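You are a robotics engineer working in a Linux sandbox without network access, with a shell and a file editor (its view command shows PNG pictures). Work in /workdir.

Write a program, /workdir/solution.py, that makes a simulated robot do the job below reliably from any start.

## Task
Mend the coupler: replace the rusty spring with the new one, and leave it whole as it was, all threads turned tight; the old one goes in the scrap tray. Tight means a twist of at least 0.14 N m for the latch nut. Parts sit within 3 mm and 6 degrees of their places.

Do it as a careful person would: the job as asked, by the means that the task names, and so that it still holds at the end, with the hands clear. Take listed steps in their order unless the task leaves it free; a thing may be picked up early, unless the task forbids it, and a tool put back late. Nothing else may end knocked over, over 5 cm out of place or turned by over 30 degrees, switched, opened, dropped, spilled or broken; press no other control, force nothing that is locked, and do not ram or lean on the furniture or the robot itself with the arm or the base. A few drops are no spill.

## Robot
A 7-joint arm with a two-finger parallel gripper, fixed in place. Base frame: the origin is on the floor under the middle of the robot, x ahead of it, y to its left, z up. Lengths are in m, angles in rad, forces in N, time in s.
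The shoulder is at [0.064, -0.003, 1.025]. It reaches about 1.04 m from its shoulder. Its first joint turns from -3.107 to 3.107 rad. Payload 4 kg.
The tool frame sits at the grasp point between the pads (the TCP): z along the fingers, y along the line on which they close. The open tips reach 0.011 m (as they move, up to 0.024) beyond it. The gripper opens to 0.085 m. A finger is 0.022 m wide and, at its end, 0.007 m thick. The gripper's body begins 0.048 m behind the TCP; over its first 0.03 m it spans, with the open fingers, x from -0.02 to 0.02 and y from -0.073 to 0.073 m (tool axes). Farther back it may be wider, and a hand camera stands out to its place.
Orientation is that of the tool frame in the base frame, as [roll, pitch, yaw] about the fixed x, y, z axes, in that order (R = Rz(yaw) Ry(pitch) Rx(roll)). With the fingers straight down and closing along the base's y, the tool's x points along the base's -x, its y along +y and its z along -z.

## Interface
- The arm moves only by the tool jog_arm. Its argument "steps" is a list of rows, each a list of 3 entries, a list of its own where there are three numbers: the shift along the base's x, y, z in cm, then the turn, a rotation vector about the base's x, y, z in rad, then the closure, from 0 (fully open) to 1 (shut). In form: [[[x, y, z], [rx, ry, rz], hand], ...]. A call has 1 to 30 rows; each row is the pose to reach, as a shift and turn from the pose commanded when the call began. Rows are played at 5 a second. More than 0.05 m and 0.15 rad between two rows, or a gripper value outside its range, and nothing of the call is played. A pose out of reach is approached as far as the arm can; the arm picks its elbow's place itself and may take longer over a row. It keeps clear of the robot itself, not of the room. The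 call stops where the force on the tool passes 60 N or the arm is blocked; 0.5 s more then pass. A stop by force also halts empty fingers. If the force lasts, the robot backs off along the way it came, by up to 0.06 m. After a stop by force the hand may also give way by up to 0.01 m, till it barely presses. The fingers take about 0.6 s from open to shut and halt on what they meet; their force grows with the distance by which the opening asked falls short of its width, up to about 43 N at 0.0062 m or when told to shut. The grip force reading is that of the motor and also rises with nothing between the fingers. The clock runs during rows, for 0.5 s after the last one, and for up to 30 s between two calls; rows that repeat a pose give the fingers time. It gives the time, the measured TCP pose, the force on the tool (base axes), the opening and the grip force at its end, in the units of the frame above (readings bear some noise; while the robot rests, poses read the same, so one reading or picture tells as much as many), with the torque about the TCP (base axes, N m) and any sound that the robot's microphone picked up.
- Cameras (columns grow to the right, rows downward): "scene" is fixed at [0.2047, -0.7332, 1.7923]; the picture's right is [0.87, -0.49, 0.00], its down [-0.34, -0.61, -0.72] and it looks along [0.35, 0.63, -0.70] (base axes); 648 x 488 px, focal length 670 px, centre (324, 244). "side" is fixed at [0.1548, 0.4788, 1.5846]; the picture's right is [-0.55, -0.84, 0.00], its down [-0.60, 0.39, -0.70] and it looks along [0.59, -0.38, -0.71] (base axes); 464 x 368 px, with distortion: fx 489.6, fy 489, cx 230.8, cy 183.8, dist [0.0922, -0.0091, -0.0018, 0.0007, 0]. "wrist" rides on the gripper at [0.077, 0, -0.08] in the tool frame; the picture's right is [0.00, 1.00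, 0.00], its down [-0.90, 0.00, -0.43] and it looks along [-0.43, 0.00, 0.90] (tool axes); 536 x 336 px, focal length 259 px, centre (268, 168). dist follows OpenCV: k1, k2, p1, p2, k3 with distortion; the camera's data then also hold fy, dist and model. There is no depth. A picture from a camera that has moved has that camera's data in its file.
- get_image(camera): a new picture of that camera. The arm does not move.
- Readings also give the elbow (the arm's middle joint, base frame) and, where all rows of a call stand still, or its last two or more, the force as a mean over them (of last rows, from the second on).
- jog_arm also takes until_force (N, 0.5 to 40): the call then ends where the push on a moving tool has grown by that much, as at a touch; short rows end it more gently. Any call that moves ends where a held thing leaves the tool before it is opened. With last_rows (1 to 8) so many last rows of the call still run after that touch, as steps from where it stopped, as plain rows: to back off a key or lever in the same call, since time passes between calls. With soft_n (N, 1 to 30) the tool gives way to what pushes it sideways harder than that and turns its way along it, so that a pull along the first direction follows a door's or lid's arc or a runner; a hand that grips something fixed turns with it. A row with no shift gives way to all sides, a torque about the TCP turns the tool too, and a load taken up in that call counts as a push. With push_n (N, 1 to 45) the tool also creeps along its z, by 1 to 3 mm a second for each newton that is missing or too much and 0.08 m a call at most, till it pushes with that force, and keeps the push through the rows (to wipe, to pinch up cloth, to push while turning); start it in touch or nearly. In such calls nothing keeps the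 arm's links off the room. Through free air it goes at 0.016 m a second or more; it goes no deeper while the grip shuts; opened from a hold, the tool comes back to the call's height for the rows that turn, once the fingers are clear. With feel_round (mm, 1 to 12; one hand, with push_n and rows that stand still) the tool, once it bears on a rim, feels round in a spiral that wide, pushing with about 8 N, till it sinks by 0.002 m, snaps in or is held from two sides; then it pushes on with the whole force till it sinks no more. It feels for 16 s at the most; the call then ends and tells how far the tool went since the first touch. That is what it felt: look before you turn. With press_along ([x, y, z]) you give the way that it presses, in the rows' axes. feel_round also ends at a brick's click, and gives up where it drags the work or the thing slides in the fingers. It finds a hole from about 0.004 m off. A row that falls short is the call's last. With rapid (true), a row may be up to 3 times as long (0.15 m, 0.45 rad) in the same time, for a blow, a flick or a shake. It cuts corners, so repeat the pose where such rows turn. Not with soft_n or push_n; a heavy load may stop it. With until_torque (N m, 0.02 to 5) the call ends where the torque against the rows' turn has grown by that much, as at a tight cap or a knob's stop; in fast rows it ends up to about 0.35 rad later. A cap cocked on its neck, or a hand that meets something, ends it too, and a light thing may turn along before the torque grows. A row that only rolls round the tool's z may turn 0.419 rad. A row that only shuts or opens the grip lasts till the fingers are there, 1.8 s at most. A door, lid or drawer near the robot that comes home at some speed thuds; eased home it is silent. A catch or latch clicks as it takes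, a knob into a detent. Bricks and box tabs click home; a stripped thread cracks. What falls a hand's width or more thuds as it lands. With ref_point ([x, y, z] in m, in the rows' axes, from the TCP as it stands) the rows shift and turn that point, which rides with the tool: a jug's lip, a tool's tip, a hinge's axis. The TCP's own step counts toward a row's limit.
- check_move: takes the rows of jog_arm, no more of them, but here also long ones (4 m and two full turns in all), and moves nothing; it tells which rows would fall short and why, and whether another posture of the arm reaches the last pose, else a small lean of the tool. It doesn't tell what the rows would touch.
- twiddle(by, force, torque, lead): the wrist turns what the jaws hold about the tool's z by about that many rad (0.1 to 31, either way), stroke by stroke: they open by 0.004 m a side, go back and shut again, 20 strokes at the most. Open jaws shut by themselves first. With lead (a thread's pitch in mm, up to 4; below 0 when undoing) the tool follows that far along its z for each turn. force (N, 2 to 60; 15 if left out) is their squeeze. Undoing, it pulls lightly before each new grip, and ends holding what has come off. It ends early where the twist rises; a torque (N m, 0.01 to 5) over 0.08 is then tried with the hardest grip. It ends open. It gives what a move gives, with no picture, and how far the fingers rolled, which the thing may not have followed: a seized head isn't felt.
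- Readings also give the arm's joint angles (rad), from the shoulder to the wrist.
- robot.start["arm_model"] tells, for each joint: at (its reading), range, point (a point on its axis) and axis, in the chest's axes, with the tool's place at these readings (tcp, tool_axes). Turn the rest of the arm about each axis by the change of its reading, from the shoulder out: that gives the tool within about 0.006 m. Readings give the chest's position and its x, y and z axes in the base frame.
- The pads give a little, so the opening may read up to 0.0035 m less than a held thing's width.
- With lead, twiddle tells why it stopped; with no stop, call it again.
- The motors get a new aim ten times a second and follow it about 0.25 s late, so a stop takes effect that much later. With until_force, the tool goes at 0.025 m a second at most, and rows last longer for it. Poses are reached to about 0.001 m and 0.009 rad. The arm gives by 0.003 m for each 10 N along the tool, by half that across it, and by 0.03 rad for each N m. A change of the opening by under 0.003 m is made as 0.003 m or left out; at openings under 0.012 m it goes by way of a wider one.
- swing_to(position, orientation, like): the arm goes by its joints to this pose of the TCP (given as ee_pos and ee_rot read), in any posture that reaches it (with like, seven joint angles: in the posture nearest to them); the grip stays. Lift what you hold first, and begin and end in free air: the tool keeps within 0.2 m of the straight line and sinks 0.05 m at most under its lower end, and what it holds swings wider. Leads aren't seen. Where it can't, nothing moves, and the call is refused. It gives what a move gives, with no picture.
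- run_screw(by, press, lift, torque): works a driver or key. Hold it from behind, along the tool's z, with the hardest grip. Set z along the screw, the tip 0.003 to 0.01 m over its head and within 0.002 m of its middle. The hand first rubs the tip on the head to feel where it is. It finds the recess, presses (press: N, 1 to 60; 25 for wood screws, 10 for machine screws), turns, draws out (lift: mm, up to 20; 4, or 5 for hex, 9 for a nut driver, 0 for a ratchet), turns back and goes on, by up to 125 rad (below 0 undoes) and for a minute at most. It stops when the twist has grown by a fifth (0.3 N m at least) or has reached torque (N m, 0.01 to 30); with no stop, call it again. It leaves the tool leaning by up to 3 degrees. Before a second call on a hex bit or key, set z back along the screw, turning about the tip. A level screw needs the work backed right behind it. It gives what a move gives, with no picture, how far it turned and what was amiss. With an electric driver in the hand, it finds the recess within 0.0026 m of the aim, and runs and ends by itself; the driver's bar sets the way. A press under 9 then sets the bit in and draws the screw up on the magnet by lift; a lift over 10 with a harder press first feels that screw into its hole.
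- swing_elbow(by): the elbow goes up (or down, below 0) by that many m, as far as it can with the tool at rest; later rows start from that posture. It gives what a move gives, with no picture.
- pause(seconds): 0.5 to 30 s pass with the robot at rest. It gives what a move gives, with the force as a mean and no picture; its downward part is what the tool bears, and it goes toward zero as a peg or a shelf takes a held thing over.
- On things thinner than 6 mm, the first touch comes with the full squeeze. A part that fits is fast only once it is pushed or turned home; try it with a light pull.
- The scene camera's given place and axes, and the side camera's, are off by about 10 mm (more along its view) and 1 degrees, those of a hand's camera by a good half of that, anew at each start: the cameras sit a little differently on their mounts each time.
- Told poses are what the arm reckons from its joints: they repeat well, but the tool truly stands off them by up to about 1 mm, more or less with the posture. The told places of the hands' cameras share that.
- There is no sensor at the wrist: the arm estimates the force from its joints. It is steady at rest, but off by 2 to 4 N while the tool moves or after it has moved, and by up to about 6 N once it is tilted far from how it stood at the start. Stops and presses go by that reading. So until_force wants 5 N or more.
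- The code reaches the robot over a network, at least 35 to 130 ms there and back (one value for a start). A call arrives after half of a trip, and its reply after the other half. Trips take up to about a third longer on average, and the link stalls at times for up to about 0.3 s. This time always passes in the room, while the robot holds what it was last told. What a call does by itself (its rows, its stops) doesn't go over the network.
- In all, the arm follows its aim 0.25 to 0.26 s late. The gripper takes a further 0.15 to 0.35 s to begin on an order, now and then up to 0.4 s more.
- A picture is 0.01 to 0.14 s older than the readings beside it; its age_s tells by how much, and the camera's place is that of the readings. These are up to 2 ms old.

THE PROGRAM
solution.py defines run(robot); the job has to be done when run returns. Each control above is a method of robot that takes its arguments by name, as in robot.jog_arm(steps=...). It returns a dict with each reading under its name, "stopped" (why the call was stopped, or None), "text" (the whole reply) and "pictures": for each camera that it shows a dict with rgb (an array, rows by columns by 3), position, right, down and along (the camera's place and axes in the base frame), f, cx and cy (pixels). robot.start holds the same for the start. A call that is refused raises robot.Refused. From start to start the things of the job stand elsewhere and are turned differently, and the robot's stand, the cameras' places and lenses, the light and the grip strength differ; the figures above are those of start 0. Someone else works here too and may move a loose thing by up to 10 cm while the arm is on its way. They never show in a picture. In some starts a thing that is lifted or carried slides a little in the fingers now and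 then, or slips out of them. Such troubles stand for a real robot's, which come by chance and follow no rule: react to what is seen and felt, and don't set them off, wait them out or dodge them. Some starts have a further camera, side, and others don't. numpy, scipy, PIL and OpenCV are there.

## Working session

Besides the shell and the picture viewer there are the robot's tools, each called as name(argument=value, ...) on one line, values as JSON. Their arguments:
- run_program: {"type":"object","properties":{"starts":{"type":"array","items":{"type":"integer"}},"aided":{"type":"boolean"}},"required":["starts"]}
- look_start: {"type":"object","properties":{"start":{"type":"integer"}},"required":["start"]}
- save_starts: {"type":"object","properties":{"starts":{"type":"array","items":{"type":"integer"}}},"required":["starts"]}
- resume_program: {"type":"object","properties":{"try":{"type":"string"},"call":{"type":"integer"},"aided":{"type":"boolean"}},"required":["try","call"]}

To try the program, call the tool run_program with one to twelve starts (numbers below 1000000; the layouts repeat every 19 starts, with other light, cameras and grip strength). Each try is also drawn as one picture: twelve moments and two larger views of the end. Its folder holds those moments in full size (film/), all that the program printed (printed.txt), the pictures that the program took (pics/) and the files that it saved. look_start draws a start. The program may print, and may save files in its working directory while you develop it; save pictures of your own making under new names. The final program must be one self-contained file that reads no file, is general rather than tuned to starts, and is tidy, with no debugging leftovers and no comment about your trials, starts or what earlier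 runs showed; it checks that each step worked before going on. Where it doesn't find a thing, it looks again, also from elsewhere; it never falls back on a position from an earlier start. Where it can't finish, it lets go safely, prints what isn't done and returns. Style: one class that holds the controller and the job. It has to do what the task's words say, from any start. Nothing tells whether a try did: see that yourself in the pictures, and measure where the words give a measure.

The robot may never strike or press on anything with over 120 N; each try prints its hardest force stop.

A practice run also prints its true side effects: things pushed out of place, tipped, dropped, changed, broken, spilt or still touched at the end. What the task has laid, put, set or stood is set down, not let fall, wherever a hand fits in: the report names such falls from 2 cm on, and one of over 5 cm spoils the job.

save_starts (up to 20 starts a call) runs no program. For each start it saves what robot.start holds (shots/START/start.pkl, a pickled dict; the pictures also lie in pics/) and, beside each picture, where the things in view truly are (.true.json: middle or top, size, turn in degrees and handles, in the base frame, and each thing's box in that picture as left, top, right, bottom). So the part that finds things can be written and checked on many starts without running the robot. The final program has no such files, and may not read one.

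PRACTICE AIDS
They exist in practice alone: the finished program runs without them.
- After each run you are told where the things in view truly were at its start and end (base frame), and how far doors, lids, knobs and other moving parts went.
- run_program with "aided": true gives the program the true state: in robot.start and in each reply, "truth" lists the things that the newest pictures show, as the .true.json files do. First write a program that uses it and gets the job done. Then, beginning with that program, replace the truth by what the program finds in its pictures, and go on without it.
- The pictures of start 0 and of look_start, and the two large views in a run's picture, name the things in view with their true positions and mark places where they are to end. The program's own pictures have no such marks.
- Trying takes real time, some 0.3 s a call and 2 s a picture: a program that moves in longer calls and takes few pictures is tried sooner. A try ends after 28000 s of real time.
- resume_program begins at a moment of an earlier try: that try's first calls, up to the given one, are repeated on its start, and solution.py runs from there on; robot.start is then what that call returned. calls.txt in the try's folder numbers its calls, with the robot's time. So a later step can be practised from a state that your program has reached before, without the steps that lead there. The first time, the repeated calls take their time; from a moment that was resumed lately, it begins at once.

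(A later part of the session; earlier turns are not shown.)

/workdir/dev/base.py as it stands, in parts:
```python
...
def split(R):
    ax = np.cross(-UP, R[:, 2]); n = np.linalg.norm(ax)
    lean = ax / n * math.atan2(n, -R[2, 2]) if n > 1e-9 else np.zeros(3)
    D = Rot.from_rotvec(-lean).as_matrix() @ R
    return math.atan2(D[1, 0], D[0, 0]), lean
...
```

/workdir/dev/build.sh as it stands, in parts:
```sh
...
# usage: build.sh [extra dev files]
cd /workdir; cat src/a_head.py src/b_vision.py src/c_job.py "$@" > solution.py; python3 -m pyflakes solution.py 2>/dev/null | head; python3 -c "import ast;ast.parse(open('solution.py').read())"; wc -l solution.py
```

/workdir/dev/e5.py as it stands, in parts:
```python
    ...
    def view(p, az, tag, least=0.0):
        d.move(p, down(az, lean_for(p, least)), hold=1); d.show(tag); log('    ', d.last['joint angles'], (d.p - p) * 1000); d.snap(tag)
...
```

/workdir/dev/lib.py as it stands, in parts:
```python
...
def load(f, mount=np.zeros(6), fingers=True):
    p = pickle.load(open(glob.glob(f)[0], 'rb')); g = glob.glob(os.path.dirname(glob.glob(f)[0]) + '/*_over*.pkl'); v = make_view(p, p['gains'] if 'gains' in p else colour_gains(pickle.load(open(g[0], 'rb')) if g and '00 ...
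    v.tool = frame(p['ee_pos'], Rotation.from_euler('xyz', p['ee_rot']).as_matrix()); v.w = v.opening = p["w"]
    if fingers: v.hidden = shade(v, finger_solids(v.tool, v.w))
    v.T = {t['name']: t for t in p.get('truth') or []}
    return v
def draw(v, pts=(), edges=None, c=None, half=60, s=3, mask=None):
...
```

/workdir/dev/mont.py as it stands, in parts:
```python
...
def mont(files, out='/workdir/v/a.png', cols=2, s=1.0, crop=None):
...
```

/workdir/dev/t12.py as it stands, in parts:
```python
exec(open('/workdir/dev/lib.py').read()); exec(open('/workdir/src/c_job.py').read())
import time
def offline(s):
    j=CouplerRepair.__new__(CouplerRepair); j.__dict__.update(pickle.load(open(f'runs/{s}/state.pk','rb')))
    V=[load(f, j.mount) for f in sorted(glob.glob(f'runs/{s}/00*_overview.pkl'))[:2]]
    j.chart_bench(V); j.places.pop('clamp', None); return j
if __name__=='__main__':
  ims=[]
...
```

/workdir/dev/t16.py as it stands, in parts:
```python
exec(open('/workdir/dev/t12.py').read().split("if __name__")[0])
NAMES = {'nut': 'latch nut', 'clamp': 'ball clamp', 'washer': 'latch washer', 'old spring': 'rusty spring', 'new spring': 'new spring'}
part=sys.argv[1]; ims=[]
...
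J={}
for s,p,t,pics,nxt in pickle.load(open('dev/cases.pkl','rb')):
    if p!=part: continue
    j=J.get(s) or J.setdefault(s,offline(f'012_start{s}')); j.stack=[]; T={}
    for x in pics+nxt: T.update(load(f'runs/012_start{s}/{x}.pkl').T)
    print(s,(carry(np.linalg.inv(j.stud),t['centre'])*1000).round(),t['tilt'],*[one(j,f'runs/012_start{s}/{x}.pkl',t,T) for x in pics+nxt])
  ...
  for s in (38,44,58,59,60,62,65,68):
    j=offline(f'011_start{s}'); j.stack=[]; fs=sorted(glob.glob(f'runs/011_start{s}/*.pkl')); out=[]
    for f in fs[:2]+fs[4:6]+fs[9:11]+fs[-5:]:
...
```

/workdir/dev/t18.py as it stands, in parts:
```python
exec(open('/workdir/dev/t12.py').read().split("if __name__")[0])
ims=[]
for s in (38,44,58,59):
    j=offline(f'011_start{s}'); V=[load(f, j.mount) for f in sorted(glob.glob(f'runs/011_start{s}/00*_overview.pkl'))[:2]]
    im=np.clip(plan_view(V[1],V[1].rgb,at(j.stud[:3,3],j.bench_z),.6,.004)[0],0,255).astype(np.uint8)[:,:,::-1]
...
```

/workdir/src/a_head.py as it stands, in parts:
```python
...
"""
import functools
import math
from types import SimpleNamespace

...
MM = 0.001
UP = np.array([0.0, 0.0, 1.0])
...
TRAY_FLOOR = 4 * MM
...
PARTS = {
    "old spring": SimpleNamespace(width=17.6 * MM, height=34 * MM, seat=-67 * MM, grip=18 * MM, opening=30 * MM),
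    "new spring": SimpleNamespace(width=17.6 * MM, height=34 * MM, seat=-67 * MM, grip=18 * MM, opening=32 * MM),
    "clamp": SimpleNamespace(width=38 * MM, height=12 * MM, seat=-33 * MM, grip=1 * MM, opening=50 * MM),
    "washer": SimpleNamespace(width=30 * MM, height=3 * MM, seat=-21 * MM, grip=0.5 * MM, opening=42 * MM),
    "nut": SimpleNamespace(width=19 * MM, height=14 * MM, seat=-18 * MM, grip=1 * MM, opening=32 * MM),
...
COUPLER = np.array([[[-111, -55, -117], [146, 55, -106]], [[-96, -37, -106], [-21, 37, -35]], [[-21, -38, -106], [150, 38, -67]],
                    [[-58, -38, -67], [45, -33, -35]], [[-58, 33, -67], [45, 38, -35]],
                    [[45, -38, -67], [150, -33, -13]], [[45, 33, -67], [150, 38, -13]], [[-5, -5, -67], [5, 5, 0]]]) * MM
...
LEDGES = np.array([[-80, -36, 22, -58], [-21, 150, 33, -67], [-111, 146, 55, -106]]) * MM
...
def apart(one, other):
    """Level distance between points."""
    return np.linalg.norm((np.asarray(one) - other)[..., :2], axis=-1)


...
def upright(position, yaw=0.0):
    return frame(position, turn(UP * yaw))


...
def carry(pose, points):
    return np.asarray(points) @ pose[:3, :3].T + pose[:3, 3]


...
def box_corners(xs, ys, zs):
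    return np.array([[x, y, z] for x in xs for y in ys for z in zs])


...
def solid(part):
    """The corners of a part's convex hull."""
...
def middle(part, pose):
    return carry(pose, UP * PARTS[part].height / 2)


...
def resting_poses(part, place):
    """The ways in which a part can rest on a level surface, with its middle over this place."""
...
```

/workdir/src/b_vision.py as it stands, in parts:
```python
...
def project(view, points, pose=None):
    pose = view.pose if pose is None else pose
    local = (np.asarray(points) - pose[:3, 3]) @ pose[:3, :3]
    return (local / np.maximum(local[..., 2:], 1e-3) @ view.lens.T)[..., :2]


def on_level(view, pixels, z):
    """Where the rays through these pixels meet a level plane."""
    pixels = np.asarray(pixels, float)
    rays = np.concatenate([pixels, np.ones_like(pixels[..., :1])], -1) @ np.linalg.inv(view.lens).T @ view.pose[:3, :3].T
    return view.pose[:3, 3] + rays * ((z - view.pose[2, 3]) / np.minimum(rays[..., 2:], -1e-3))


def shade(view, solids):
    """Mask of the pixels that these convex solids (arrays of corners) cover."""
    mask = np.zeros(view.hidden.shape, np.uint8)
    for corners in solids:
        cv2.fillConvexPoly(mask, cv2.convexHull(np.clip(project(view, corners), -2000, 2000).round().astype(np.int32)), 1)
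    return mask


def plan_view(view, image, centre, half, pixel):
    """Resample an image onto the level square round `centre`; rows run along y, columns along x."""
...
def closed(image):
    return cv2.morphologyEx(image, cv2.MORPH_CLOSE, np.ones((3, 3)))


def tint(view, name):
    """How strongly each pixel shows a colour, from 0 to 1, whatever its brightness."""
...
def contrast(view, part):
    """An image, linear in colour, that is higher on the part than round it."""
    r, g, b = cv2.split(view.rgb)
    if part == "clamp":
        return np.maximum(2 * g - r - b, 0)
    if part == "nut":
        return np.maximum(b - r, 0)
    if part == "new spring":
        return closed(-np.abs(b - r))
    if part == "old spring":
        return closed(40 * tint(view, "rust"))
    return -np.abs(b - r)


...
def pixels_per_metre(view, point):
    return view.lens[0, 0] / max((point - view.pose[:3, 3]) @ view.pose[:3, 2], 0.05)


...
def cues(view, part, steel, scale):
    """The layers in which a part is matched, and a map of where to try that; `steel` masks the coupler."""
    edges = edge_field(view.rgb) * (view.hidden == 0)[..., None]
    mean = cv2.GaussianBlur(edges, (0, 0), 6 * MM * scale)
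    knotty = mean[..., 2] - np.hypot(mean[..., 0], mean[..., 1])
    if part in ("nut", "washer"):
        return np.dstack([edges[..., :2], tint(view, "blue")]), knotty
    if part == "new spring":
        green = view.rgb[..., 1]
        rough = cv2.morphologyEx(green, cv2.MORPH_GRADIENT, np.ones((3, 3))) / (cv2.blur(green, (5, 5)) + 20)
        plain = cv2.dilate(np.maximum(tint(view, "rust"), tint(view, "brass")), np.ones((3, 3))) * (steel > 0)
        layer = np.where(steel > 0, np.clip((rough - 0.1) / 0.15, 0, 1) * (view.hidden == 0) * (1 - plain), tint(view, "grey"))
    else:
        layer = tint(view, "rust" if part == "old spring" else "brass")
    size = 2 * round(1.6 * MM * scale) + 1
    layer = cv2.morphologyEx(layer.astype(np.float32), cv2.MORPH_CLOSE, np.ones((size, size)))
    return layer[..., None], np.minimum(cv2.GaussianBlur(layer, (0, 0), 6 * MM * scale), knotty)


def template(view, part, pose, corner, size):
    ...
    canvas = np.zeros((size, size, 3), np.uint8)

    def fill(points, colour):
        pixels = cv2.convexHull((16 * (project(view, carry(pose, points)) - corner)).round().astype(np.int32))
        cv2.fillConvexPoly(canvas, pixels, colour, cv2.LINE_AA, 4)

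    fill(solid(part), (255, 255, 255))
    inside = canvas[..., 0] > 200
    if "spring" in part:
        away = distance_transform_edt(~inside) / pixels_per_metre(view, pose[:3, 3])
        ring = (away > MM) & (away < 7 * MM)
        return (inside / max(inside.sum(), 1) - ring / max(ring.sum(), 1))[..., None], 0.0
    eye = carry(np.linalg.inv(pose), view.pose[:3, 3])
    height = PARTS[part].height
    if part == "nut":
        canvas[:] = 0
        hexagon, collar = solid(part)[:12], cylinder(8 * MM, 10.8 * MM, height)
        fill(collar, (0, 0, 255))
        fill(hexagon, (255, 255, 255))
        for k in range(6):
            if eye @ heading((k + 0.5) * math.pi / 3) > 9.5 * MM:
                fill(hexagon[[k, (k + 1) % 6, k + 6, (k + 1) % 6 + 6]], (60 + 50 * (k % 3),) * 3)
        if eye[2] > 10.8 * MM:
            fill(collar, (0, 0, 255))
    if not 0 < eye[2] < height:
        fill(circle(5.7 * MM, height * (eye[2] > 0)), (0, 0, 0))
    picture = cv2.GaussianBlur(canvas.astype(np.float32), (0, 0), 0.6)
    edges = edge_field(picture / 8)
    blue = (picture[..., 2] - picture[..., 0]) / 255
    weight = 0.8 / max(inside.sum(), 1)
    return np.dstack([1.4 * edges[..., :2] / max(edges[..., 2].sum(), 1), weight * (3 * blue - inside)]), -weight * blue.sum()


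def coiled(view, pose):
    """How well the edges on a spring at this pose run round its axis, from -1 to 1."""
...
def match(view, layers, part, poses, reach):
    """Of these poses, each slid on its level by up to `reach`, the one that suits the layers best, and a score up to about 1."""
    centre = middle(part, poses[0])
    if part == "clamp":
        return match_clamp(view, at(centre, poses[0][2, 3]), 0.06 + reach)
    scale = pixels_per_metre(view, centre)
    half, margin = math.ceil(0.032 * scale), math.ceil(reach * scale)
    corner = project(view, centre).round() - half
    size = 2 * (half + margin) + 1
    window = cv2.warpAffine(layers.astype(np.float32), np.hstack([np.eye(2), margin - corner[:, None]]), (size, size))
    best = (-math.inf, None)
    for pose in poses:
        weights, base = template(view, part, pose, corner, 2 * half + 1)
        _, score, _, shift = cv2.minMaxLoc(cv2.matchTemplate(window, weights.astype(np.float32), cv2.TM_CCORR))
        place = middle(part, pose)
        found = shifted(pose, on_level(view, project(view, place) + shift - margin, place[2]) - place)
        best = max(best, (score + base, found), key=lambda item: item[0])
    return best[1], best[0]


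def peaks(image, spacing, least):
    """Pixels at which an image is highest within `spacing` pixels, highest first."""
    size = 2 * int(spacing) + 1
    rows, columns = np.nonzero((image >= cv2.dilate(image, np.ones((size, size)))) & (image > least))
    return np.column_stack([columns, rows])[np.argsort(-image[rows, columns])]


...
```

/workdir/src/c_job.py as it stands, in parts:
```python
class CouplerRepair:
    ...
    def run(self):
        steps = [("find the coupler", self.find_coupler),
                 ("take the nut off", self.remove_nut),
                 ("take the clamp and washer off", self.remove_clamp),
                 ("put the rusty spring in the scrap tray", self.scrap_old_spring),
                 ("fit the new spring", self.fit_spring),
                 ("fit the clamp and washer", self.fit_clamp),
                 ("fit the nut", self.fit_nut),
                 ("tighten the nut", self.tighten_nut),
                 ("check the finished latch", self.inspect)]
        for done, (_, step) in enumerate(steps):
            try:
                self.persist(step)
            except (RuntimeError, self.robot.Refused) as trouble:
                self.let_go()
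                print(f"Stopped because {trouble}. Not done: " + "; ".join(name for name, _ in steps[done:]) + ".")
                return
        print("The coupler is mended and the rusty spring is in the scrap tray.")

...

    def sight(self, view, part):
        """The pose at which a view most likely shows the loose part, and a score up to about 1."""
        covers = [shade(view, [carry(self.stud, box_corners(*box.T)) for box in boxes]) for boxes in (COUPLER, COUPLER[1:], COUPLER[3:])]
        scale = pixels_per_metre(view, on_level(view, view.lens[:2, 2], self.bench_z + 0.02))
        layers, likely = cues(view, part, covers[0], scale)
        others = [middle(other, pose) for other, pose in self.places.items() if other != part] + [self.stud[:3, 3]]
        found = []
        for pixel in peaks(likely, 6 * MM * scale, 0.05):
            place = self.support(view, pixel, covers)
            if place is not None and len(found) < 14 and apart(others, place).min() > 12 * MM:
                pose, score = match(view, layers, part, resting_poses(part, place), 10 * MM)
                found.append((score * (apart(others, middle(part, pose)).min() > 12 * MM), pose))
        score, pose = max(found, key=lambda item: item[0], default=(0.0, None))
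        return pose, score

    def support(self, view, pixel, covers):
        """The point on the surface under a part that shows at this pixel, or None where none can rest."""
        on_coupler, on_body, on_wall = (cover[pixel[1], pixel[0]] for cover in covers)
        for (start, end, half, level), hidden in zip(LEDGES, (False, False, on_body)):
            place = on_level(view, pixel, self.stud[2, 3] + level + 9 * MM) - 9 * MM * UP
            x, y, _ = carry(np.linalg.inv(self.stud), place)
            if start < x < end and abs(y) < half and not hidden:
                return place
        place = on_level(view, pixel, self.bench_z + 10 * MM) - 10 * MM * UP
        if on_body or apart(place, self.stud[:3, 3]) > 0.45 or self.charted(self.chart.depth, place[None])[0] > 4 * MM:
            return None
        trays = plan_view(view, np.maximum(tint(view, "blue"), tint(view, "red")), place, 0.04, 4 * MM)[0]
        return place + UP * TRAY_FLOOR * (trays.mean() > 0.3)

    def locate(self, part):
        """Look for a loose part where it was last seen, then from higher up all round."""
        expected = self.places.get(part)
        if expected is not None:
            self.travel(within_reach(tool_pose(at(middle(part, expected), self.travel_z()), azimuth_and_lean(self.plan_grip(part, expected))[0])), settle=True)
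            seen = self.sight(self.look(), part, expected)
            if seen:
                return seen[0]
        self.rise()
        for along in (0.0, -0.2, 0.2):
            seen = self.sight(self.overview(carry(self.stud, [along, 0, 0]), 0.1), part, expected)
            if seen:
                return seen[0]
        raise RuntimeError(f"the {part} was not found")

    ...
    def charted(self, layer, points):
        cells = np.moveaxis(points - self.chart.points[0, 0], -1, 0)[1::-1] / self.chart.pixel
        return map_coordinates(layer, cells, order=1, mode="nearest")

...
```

View /workdir/v/a.png

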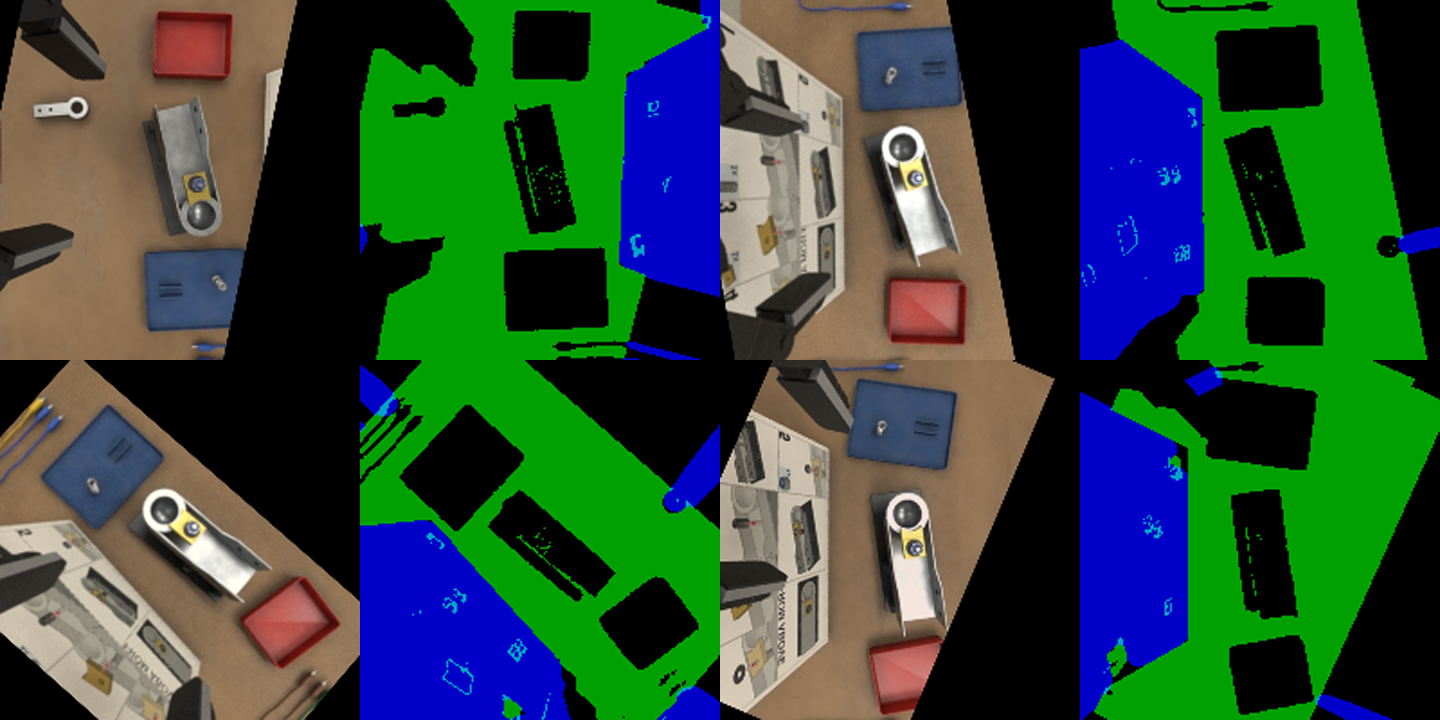

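```bash
cd /workdir && python3 - <<'EOF'
s=open('src/c_job.py').read()
a=s.index('    def sight(self, view, part):'); b=s.index('    def support(self')
s=s[:a]+'''    def sight(self, view, part):
        """Where a view may show the loose part, as pairs of a score and a pose, best first."""
        covers = [shade(view, [carry(self.stud, box_corners(*box.T)) for box in boxes]) for boxes in (COUPLER, COUPLER[1:])]
        scale = pixels_per_metre(view, on_level(view, view.lens[:2, 2], self.bench_z + 0.02))
        layers, likely = cues(view, part, covers[0], scale)
        taken = [middle(other, pose) for other, pose in self.places.items() if other != part] + [self.stud[:3, 3]] + self.decoys
        places = (self.support(view, pixel, covers[1][pixel[1], pixel[0]]) for pixel in peaks(likely, 6 * MM * scale, 0.05))
        places = itertools.islice((place for place in places if place is not None and apart(taken, place).min() > 12 * MM), 14)
        found = [match(view, layers, part, resting_poses(part, place), 10 * MM) for place in places]
        return sorted(((score, pose) for pose, score in found if apart(taken, middle(part, pose)).min() > 12 * MM), key=lambda item: -item[0])

'''+s[b:]
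s=s.replace("def support(self, view, pixel, covers):","def support(self, view, pixel, on_body):").replace("        on_coupler, on_body, on_wall = (cover[pixel[1], pixel[0]] for cover in covers)\n","")
open('src/c_job.py','w').write(s)
s=open('src/a_head.py').read()
s=s.replace("import functools\n","import functools\nimport itertools\n")
open('src/a_head.py','w').write(s)
s=open('dev/t12.py').read()
s=s.replace("j.places.pop('clamp', None); return j","j.places.pop('clamp', None); j.decoys=[]; j.stack=[]; return j")
open('dev/t12.py','w').write(s)
EOF
cat > dev/t19.py <<'EOF'
exec(open('/workdir/dev/t12.py').read().split("if __name__")[0])
NAMES = {'nut': 'latch nut', 'clamp': 'ball clamp', 'washer': 'latch washer', 'old spring': 'rusty spring', 'new spring': 'new spring'}
def samples(part):
    J={}
    for s,p,t,pics,nxt in pickle.load(open('dev/cases.pkl','rb')):
        if p!=part: continue
        j=J.get(s) or J.setdefault(s,offline(f'012_start{s}')); T={}
        for x in pics+nxt: T.update(load(f'runs/012_start{s}/{x}.pkl').T)
        yield s,j,t,[(f'runs/012_start{s}/{x}.pkl',T) for x in pics+nxt]
    if part=='new spring':
      for s in (38,44,58,59,60,62,65,68):
        j=offline(f'011_start{s}'); fs=sorted(glob.glob(f'runs/011_start{s}/*.pkl')); L=[]
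        for f in fs[:2]+fs[4:6]+fs[9:11]+fs[-5:]:
            v=load(f)
            if 'new spring' in v.T and not v.raw['held']: L.append((f,v.T))
        yield s,j,None,L
def one(j,part,f,t,T,ims):
    v=load(f); t=t or T[NAMES[part]]
    j.places={p:upright(np.array(T[n]['centre'])-UP*PARTS[p].height/2) for p,n in NAMES.items() if n in T and p!=part and (p,part)!=('washer','clamp')}
    L=j.sight(v,part); c=np.array(t['centre']); px=project(v,c); vis=8<px[0]<528 and 8<px[1]<328 and not v.hidden[int(px[1]),int(px[0])]
    E=[(sc,pose,apart(carry(pose,[-.0095*(part=='clamp'),0,PARTS[part].height/2]),c)*1000) for sc,pose in L]
    tr=[e for e in E if e[2]<13]; fa=[e for e in E if e[2]>=25]
    o='%.0f'%(100*tr[0][0])+('T' if abs(math.degrees(math.acos(np.clip(tr[0][1][2,2],-1,1)))-t['tilt'])>30 else '')+':%.0f'%tr[0][2] if tr else 'MISS' if vis else '-'
    if fa and fa[0][0]>THR:
        im=draw(v,project(v,carry(fa[0][1],solid(part)))[::4],half=40,s=2); cv2.putText(im,f[7:24]+' %.2f'%fa[0][0],(0,12),0,.35,(0,0,255)); ims.append(im)
    if vis and (not tr or tr[0][0]<THR+.05):
        im=draw(v,[],c=px,half=40,s=2); cv2.putText(im,f[7:24]+' '+o,(0,12),0,.35,(0,255,0)); ims.append(im)
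    return o+('/%.0f'%(100*fa[0][0]) if fa and fa[0][0]>.2 else '')+('o' if 'over' in f else '')
part=sys.argv[1]; THR=float(sys.argv[2]); ims=[]
for s,j,t,L in samples(part): print(s,*([(carry(np.linalg.inv(j.stud),t['centre'])*1000).round(),t['tilt']] if t else []),*[one(j,part,f,t,T,ims) for f,T in L])
if ims: mont(ims[:50],cols=10)
EOF
python3 - <<'EOF'
s=open('/workdir/src/b_vision.py').read()
old=s[s.index("        green = view.rgb[..., 1]\n"):s.index("    else:\n        layer = tint(view, \"rust\"")]
new='''        green = view.rgb[..., 1]
        rough = cv2.morphologyEx(green, cv2.MORPH_GRADIENT, np.ones((3, 3))) / (cv2.blur(green, (5, 5)) + 20)
        coloured = cv2.dilate(np.maximum(tint(view, "rust"), tint(view, "brass")), np.ones((3, 3)))
        rough = np.clip((rough - 0.1) / 0.15, 0, 1) * (view.hidden == 0)
        layer = np.where(steel > 0, rough * (1 - coloured), np.sqrt(rough * closed(tint(view, "grey"))))
'''
s=s.replace(old,new)
s=s.replace('''        best = max(best, (score + base, found), key=lambda item: item[0])
    return best[1], best[0]''','''        best = max(best, (score + base, found), key=lambda item: item[0])
    return best[1], best[0] + (0.5 * coiled(view, best[1]) if part == "new spring" else 0.0)''')
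open('/workdir/src/b_vision.py','w').write(s)
EOF
time python3 dev/t19.py "new spring" 0.5
```

```text
60 [102.   3. -58.] 90 90:0/44 -/38 -/44
38 101:7/50o 105:7/96o 107:1/44 119:1/50 88:1/31 109:1/34 59:0/78o 48:2/51o 80:1/45 71:2 71:3/44
44 93:6/58o 99:4/107o 105:0/21 107:1/38 90:1/37 98:1/34 61:11/75o 44:3/57o 74:1/56 67:2/55 71:1/41
58 94:7/50o 87:11/45o 100:2 -/41 -/52o 77:2/33 71:3 78:2/25
59 -/52o 102:5/105o 103:1/39 115:1/41 95:2/40 109:1/31 55:4/46o 58:5/52o 72:3/28 86:3/23 77:3/49
60 15:5/50o 102:4/72o 99:0/52 115:2/33 88:0/27 74:3/71o 74:5/49o 93:2/43 85:1/37 86:2/47
62 101:8/44o 101:8/70o 88:1/42 114:1/37 85:1/45 107:1/25 71:3/92o 69:1/42o 74:2/26 83:1/28 81:1/22
65 102:9/61o 96:10/73o 87:2/28 107:1/37 84:2/41 106:2/25 45:1/73o 68:2/43o 86:1/32 85:1/65 86:1/57
68 100:5/108o 101:6/108o 104:1 113:0 94:1/38 111:1/24 42:6/74o 57:6/50o 91:5/43 96:4/40 86:5
real	0m38.789s
user	0m38.898s
sys	0m0.076s
```

View /workdir/v/a.png

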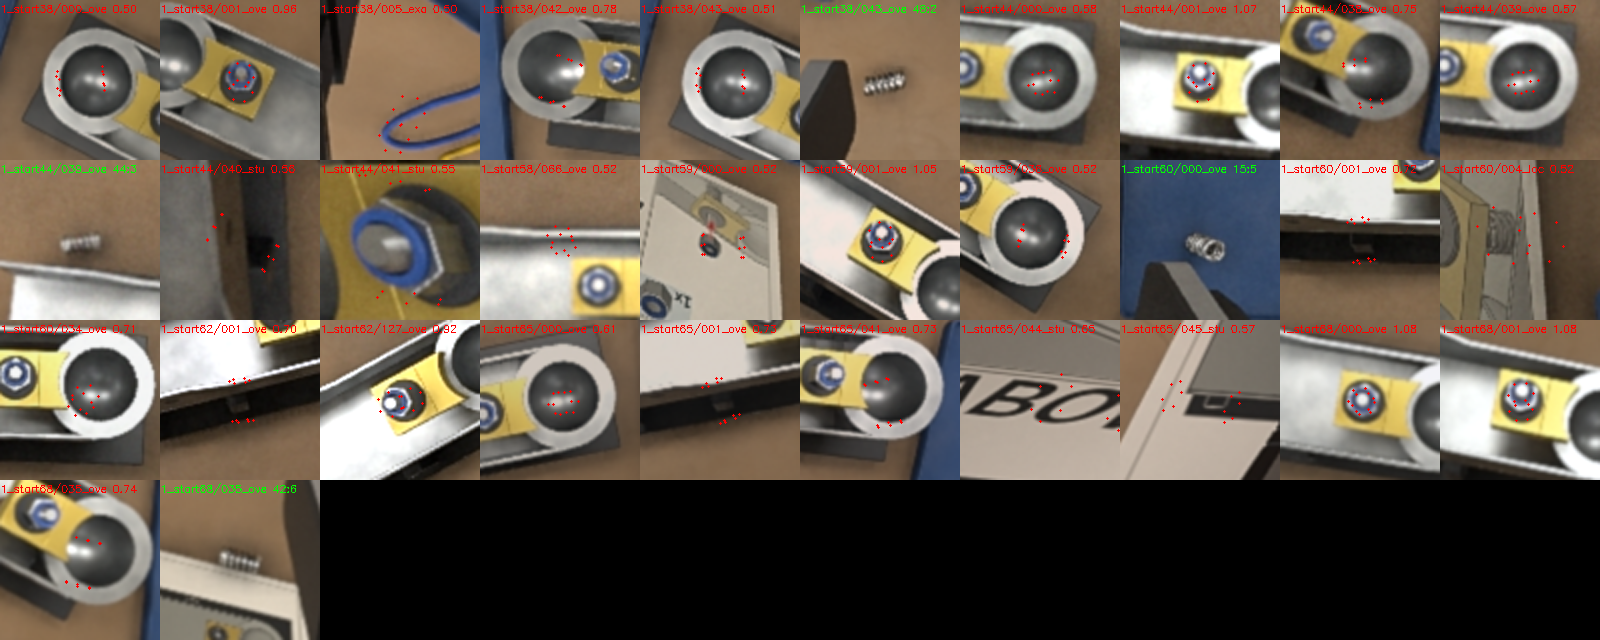

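```bash
cd /workdir && python3 - <<'EOF'
s=open('src/c_job.py').read()
a=s.index('    def sight(self, view, part):'); b=s.index('    def locate(self')
s=s[:a]+'''    def sight(self, view, part):
        """Where a view may show the loose part, as pairs of a score and a pose, best first."""
        steel, body = (shade(view, [carry(self.stud, box_corners(*box.T)) for box in boxes]) for boxes in (COUPLER, COUPLER[1:]))
        others = {other: pose for other, pose in self.places.items() if other != part and (other, part) != ("clamp", "washer")}
        covered = shade(view, [carry(self.stud, box_corners(*COUPLER[-1].T))] + [carry(pose, solid(other)) for other, pose in others.items()])
        scale = pixels_per_metre(view, on_level(view, view.lens[:2, 2], self.bench_z + 0.02))
        layers, likely = cues(view, part, steel, scale)
        taken = [middle(other, pose) for other, pose in others.items() if other != "clamp"] + [self.stud[:3, 3]] + self.decoys
        places = (self.support(view, pixel, body[pixel[1], pixel[0]]) for pixel in peaks(likely * (covered == 0), 6 * MM * scale, 0.05))
        places = itertools.islice((place for place in places if place is not None and apart(taken, place).min() > 12 * MM), 14)
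        found = [match(view, layers, part, resting_poses(part, place), 10 * MM) for place in places]
        return sorted(((score, pose) for pose, score in found if apart(taken, middle(part, pose)).min() > 12 * MM), key=lambda item: -item[0])

    def support(self, view, pixel, on_body):
        """The point on the surface under a part that shows at this pixel, or None where none can rest or be told from glints."""
        for (start, end, half, level), hidden in zip(LEDGES, (False, False, on_body)):
            place = on_level(view, pixel, self.stud[2, 3] + level + 9 * MM) - 9 * MM * UP
            x, y, _ = carry(np.linalg.inv(self.stud), place)
            if start < x < end and abs(y) < half and not hidden:
                return place if view.pose[2, 3] < self.bench_z + 0.3 or level < -0.1 else None
        place = on_level(view, pixel, self.bench_z + 10 * MM) - 10 * MM * UP
        if on_body or apart(place, self.stud[:3, 3]) > 0.45 or self.charted(self.chart.depth, place[None])[0] > 10 * MM:
            return None
        trays = plan_view(view, np.maximum(tint(view, "blue"), tint(view, "red")), place, 0.04, 4 * MM)[0]
        return place + UP * TRAY_FLOOR * (trays.mean() > 0.3)

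'''+s[b:]
open('src/c_job.py','w').write(s)
EOF
python3 dev/t19.py "new spring" 0.5; python3 dev/t19.py "old spring" 0.4;python3 dev/t19.py "clamp" 0.4; python3 dev/t19.py washer 0.4; python3 dev/t19.py nut 0.42
```

```text
60 [102.   3. -58.] 90 90:0/45 -/38 -/44
38 101:7/44o 105:7/57o 107:1/44 119:1/50 88:1/31 109:1/34 59:0/78o 48:2/44o 80:1/45 71:2 71:3/44
44 93:6/51o 99:4/28o 105:0/21 107:1/38 90:1/37 98:1/34 61:11/61o 44:3/47o 74:1/56 67:2/55 71:1/41
58 94:7/39o 87:11/45o 100:2 -/41 -/44o 77:2/33 71:3/29 78:2/25
59 -/52o 102:5/65o 103:1/39 115:1/41 95:2/40 109:1/31 55:4/46o 58:5/48o 72:3/59 86:3/23 77:3/67
60 15:5/41o 102:4/72o 99:0/52 115:2/33 88:0/27 74:3/46o 74:5/32o 93:2/43 85:1/37 86:2/47
62 101:8/40o 101:8/70o 88:1/42 114:1/37 85:1/61 107:1/25 71:3/40o 69:1/42o 74:2/26 83:1/39 81:1/22
65 102:9/47o 96:10/73o 87:2/28 107:1/37 84:2/41 106:2/25 45:1/49o 68:2/30o 86:1/32 85:1/65 86:1/57
68 100:5/32o 101:6/36o 104:1 113:0 94:1/38 111:1/24 42:6/45o 57:6/38o 91:5/43 96:4/52 86:5
0 [ 38.   6. -49.] 0 81:1 60:0 -
0 [ 130.  -88. -107.] 90 85:1 - - 66:3/40o 79:2
60 [ 84.  27. -54.] 106 69:1 - -
0 [  83.  -96. -110.] 0 76:1 60:2 - 65:3/54o 80:2
59 [  64. -100. -110.] 0 87:1 76:1 - 83:3o 89:1
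60 [ 49.   1. -61.] 0 85:2 86:1 - 85:2 86:1
65 [ 81.   0. -60.] 0 88:0 72:1 - 88:1 71:1
0 [  96.  -95. -103.] 0 109:5/32 -/45 -/46 81:2/81o 106:4/45
59 [  72.  -99. -103.] 0 114:5/30 102:5/45 -/49 107:6/36o 113:3/49
60 [ 61.   0. -54.] 0 115:6/32 115:1/48 -/48
65 [ 91.  -2. -53.] 0 114:4/33 58:2/46 -/52
0 [  68.  -84. -109.] 0 67:1/33 93:1/47 -/41 51T:4/85o 86:1/36
0 [ 97.  12. -59.] 180 52:1/33 -/50 -/49
0 [111.  -3. -56.] 90 71:0/32 -/49 -/42
0 [ 17. -22. -98.] 0 29T:11/33 28T:1/47 -/37
0 [ 17. -22. -98.] 0 MISS/32 MISS/47 -/51
59 [  38.  -92. -106.] 90 58:1/32 70:1/52 -/49 62T:1/30o 61:2/29
59 [ 33.   8. -56.] 90 77:2/31 84:1/49 -/49
60 [ 95. -25. -99.] 0 MISS/31 -/44 -/37
60 [ 95. -25. -99.] 0 MISS/31 -/50 -/50
65 [ 140.  -75. -109.] 0 87:1/41 -/46 -/39 52T:3/81o 80:2/47
65 [101.  22. -56.] 90 65:2/46 -/46 -/40
65 [ 154.   63. -109.] 0 85:2/42 -/41 -/39 43:5/77o 74:1/37
65 [ 192. -147. -109.] 0 18T:2/44 -/42 -/49 63T:3/78o 81:1/54
65 [ 45.  -6. -56.] 90 65:0/42 71:1/50 -/41
```

View /workdir/v/a.png

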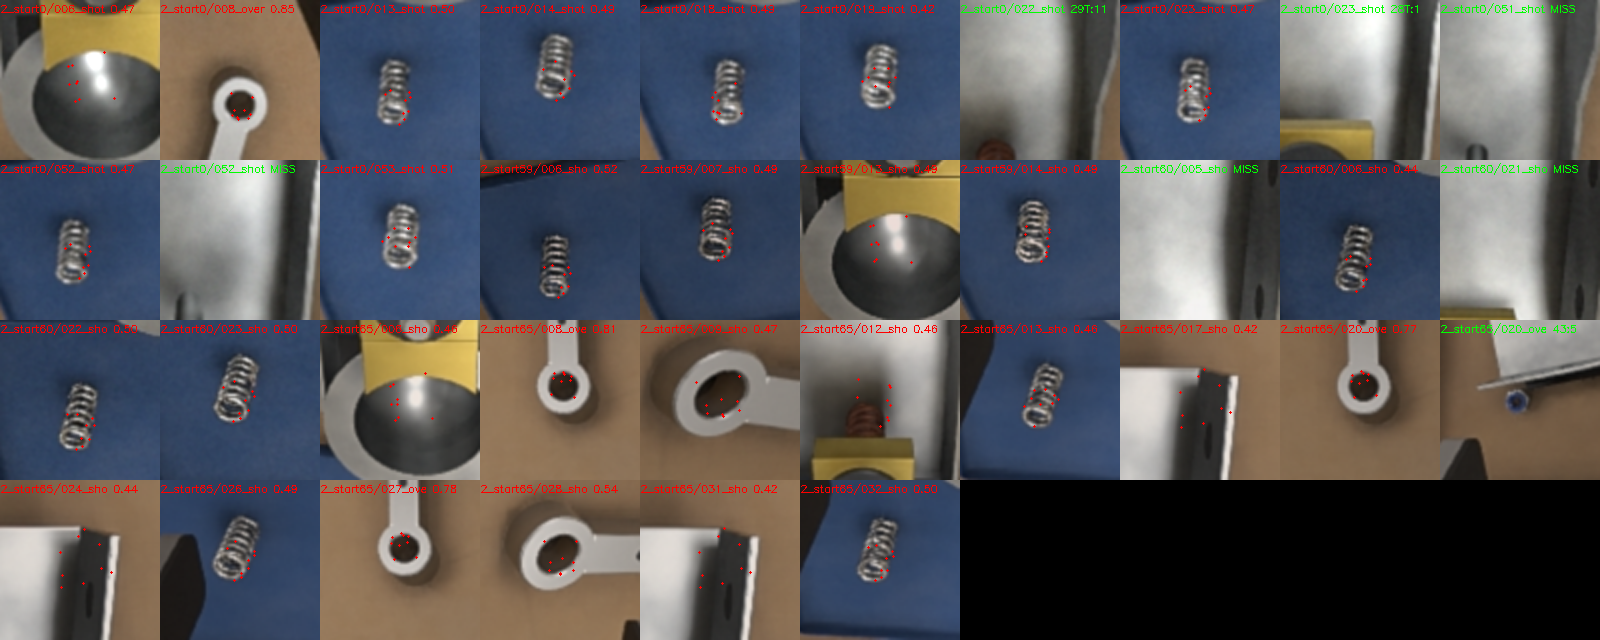

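```bash
cd /workdir && python3 - <<'EOF'
s=open('src/b_vision.py').read()
s=s.replace('''        return np.dstack([edges[..., :2], tint(view, "blue")]), knotty''','''        return np.dstack([edges[..., :2], tint(view, "blue"), tint(view, "grey") * (steel == 0)]), knotty''')
s=s.replace('''    if "spring" in part:
        away = distance_transform_edt(~inside) / pixels_per_metre(view, pose[:3, 3])
        ring = (away > MM) & (away < 7 * MM)
        return (inside / max(inside.sum(), 1) - ring / max(ring.sum(), 1))[..., None], 0.0
''','''    away = distance_transform_edt(~inside) / pixels_per_metre(view, pose[:3, 3])
    ring = (away > MM) & (away < 7 * MM)
    ring = ring / max(ring.sum(), 1)
    if "spring" in part:
        return (inside / max(inside.sum(), 1) - ring)[..., None], 0.0
''')
s=s.replace("weight * (3 * blue - inside)]), -weight","weight * (3 * blue - inside), -0.6 * ring]), -weight")
open('src/b_vision.py','w').write(s)
EOF
python3 dev/t19.py nut 0.42;  python3 dev/t19.py washer 0.4
```

```text
0 [  68.  -84. -109.] 0 66:1/33 91:1/47 -/34 41T:4/37o 85:1/36
0 [ 97.  12. -59.] 180 52:1/33 -/47 -/36
0 [111.  -3. -56.] 90 71:0/32 -/47 -/29
0 [ 17. -22. -98.] 0 29T:11/33 28T:1/44 -/35
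0 [ 17. -22. -98.] 0 MISS/32 MISS/45 -/41
59 [  38.  -92. -106.] 90 57:1/32 68:1/47 -/37 58T:3/30o 60:2/29
59 [ 33.   8. -56.] 90 77:2/31 84:1/49 -/38
60 [ 95. -25. -99.] 0 MISS/30 -/43 -/37
60 [ 95. -25. -99.] 0 MISS/31 -/50 -/38
65 [ 140.  -75. -109.] 0 85:1/39 -/46 -/39 48T:3/36o 79:2/33
65 [101.  22. -56.] 90 65:2/46 -/40 -/40
65 [ 154.   63. -109.] 0 85:2/42 -/41 -/39 35:5/32o 73:1/37
65 [ 192. -147. -109.] 0 17T:2/44 -/42 -/38 55T:3/33o 80:1/32
65 [ 45.  -6. -56.] 90 65:0/42 71:1/44 -/41
0 [  96.  -95. -103.] 0 109:5/32 -/45 -/46 79:2/36o 106:4/38
59 [  72.  -99. -103.] 0 114:5/29 102:5/45 -/49 107:6/36o 113:3/27
60 [ 61.   0. -54.] 0 115:6/32 115:1/48 -/48
65 [ 91.  -2. -53.] 0 114:4/33 58:2/46 -/52
```

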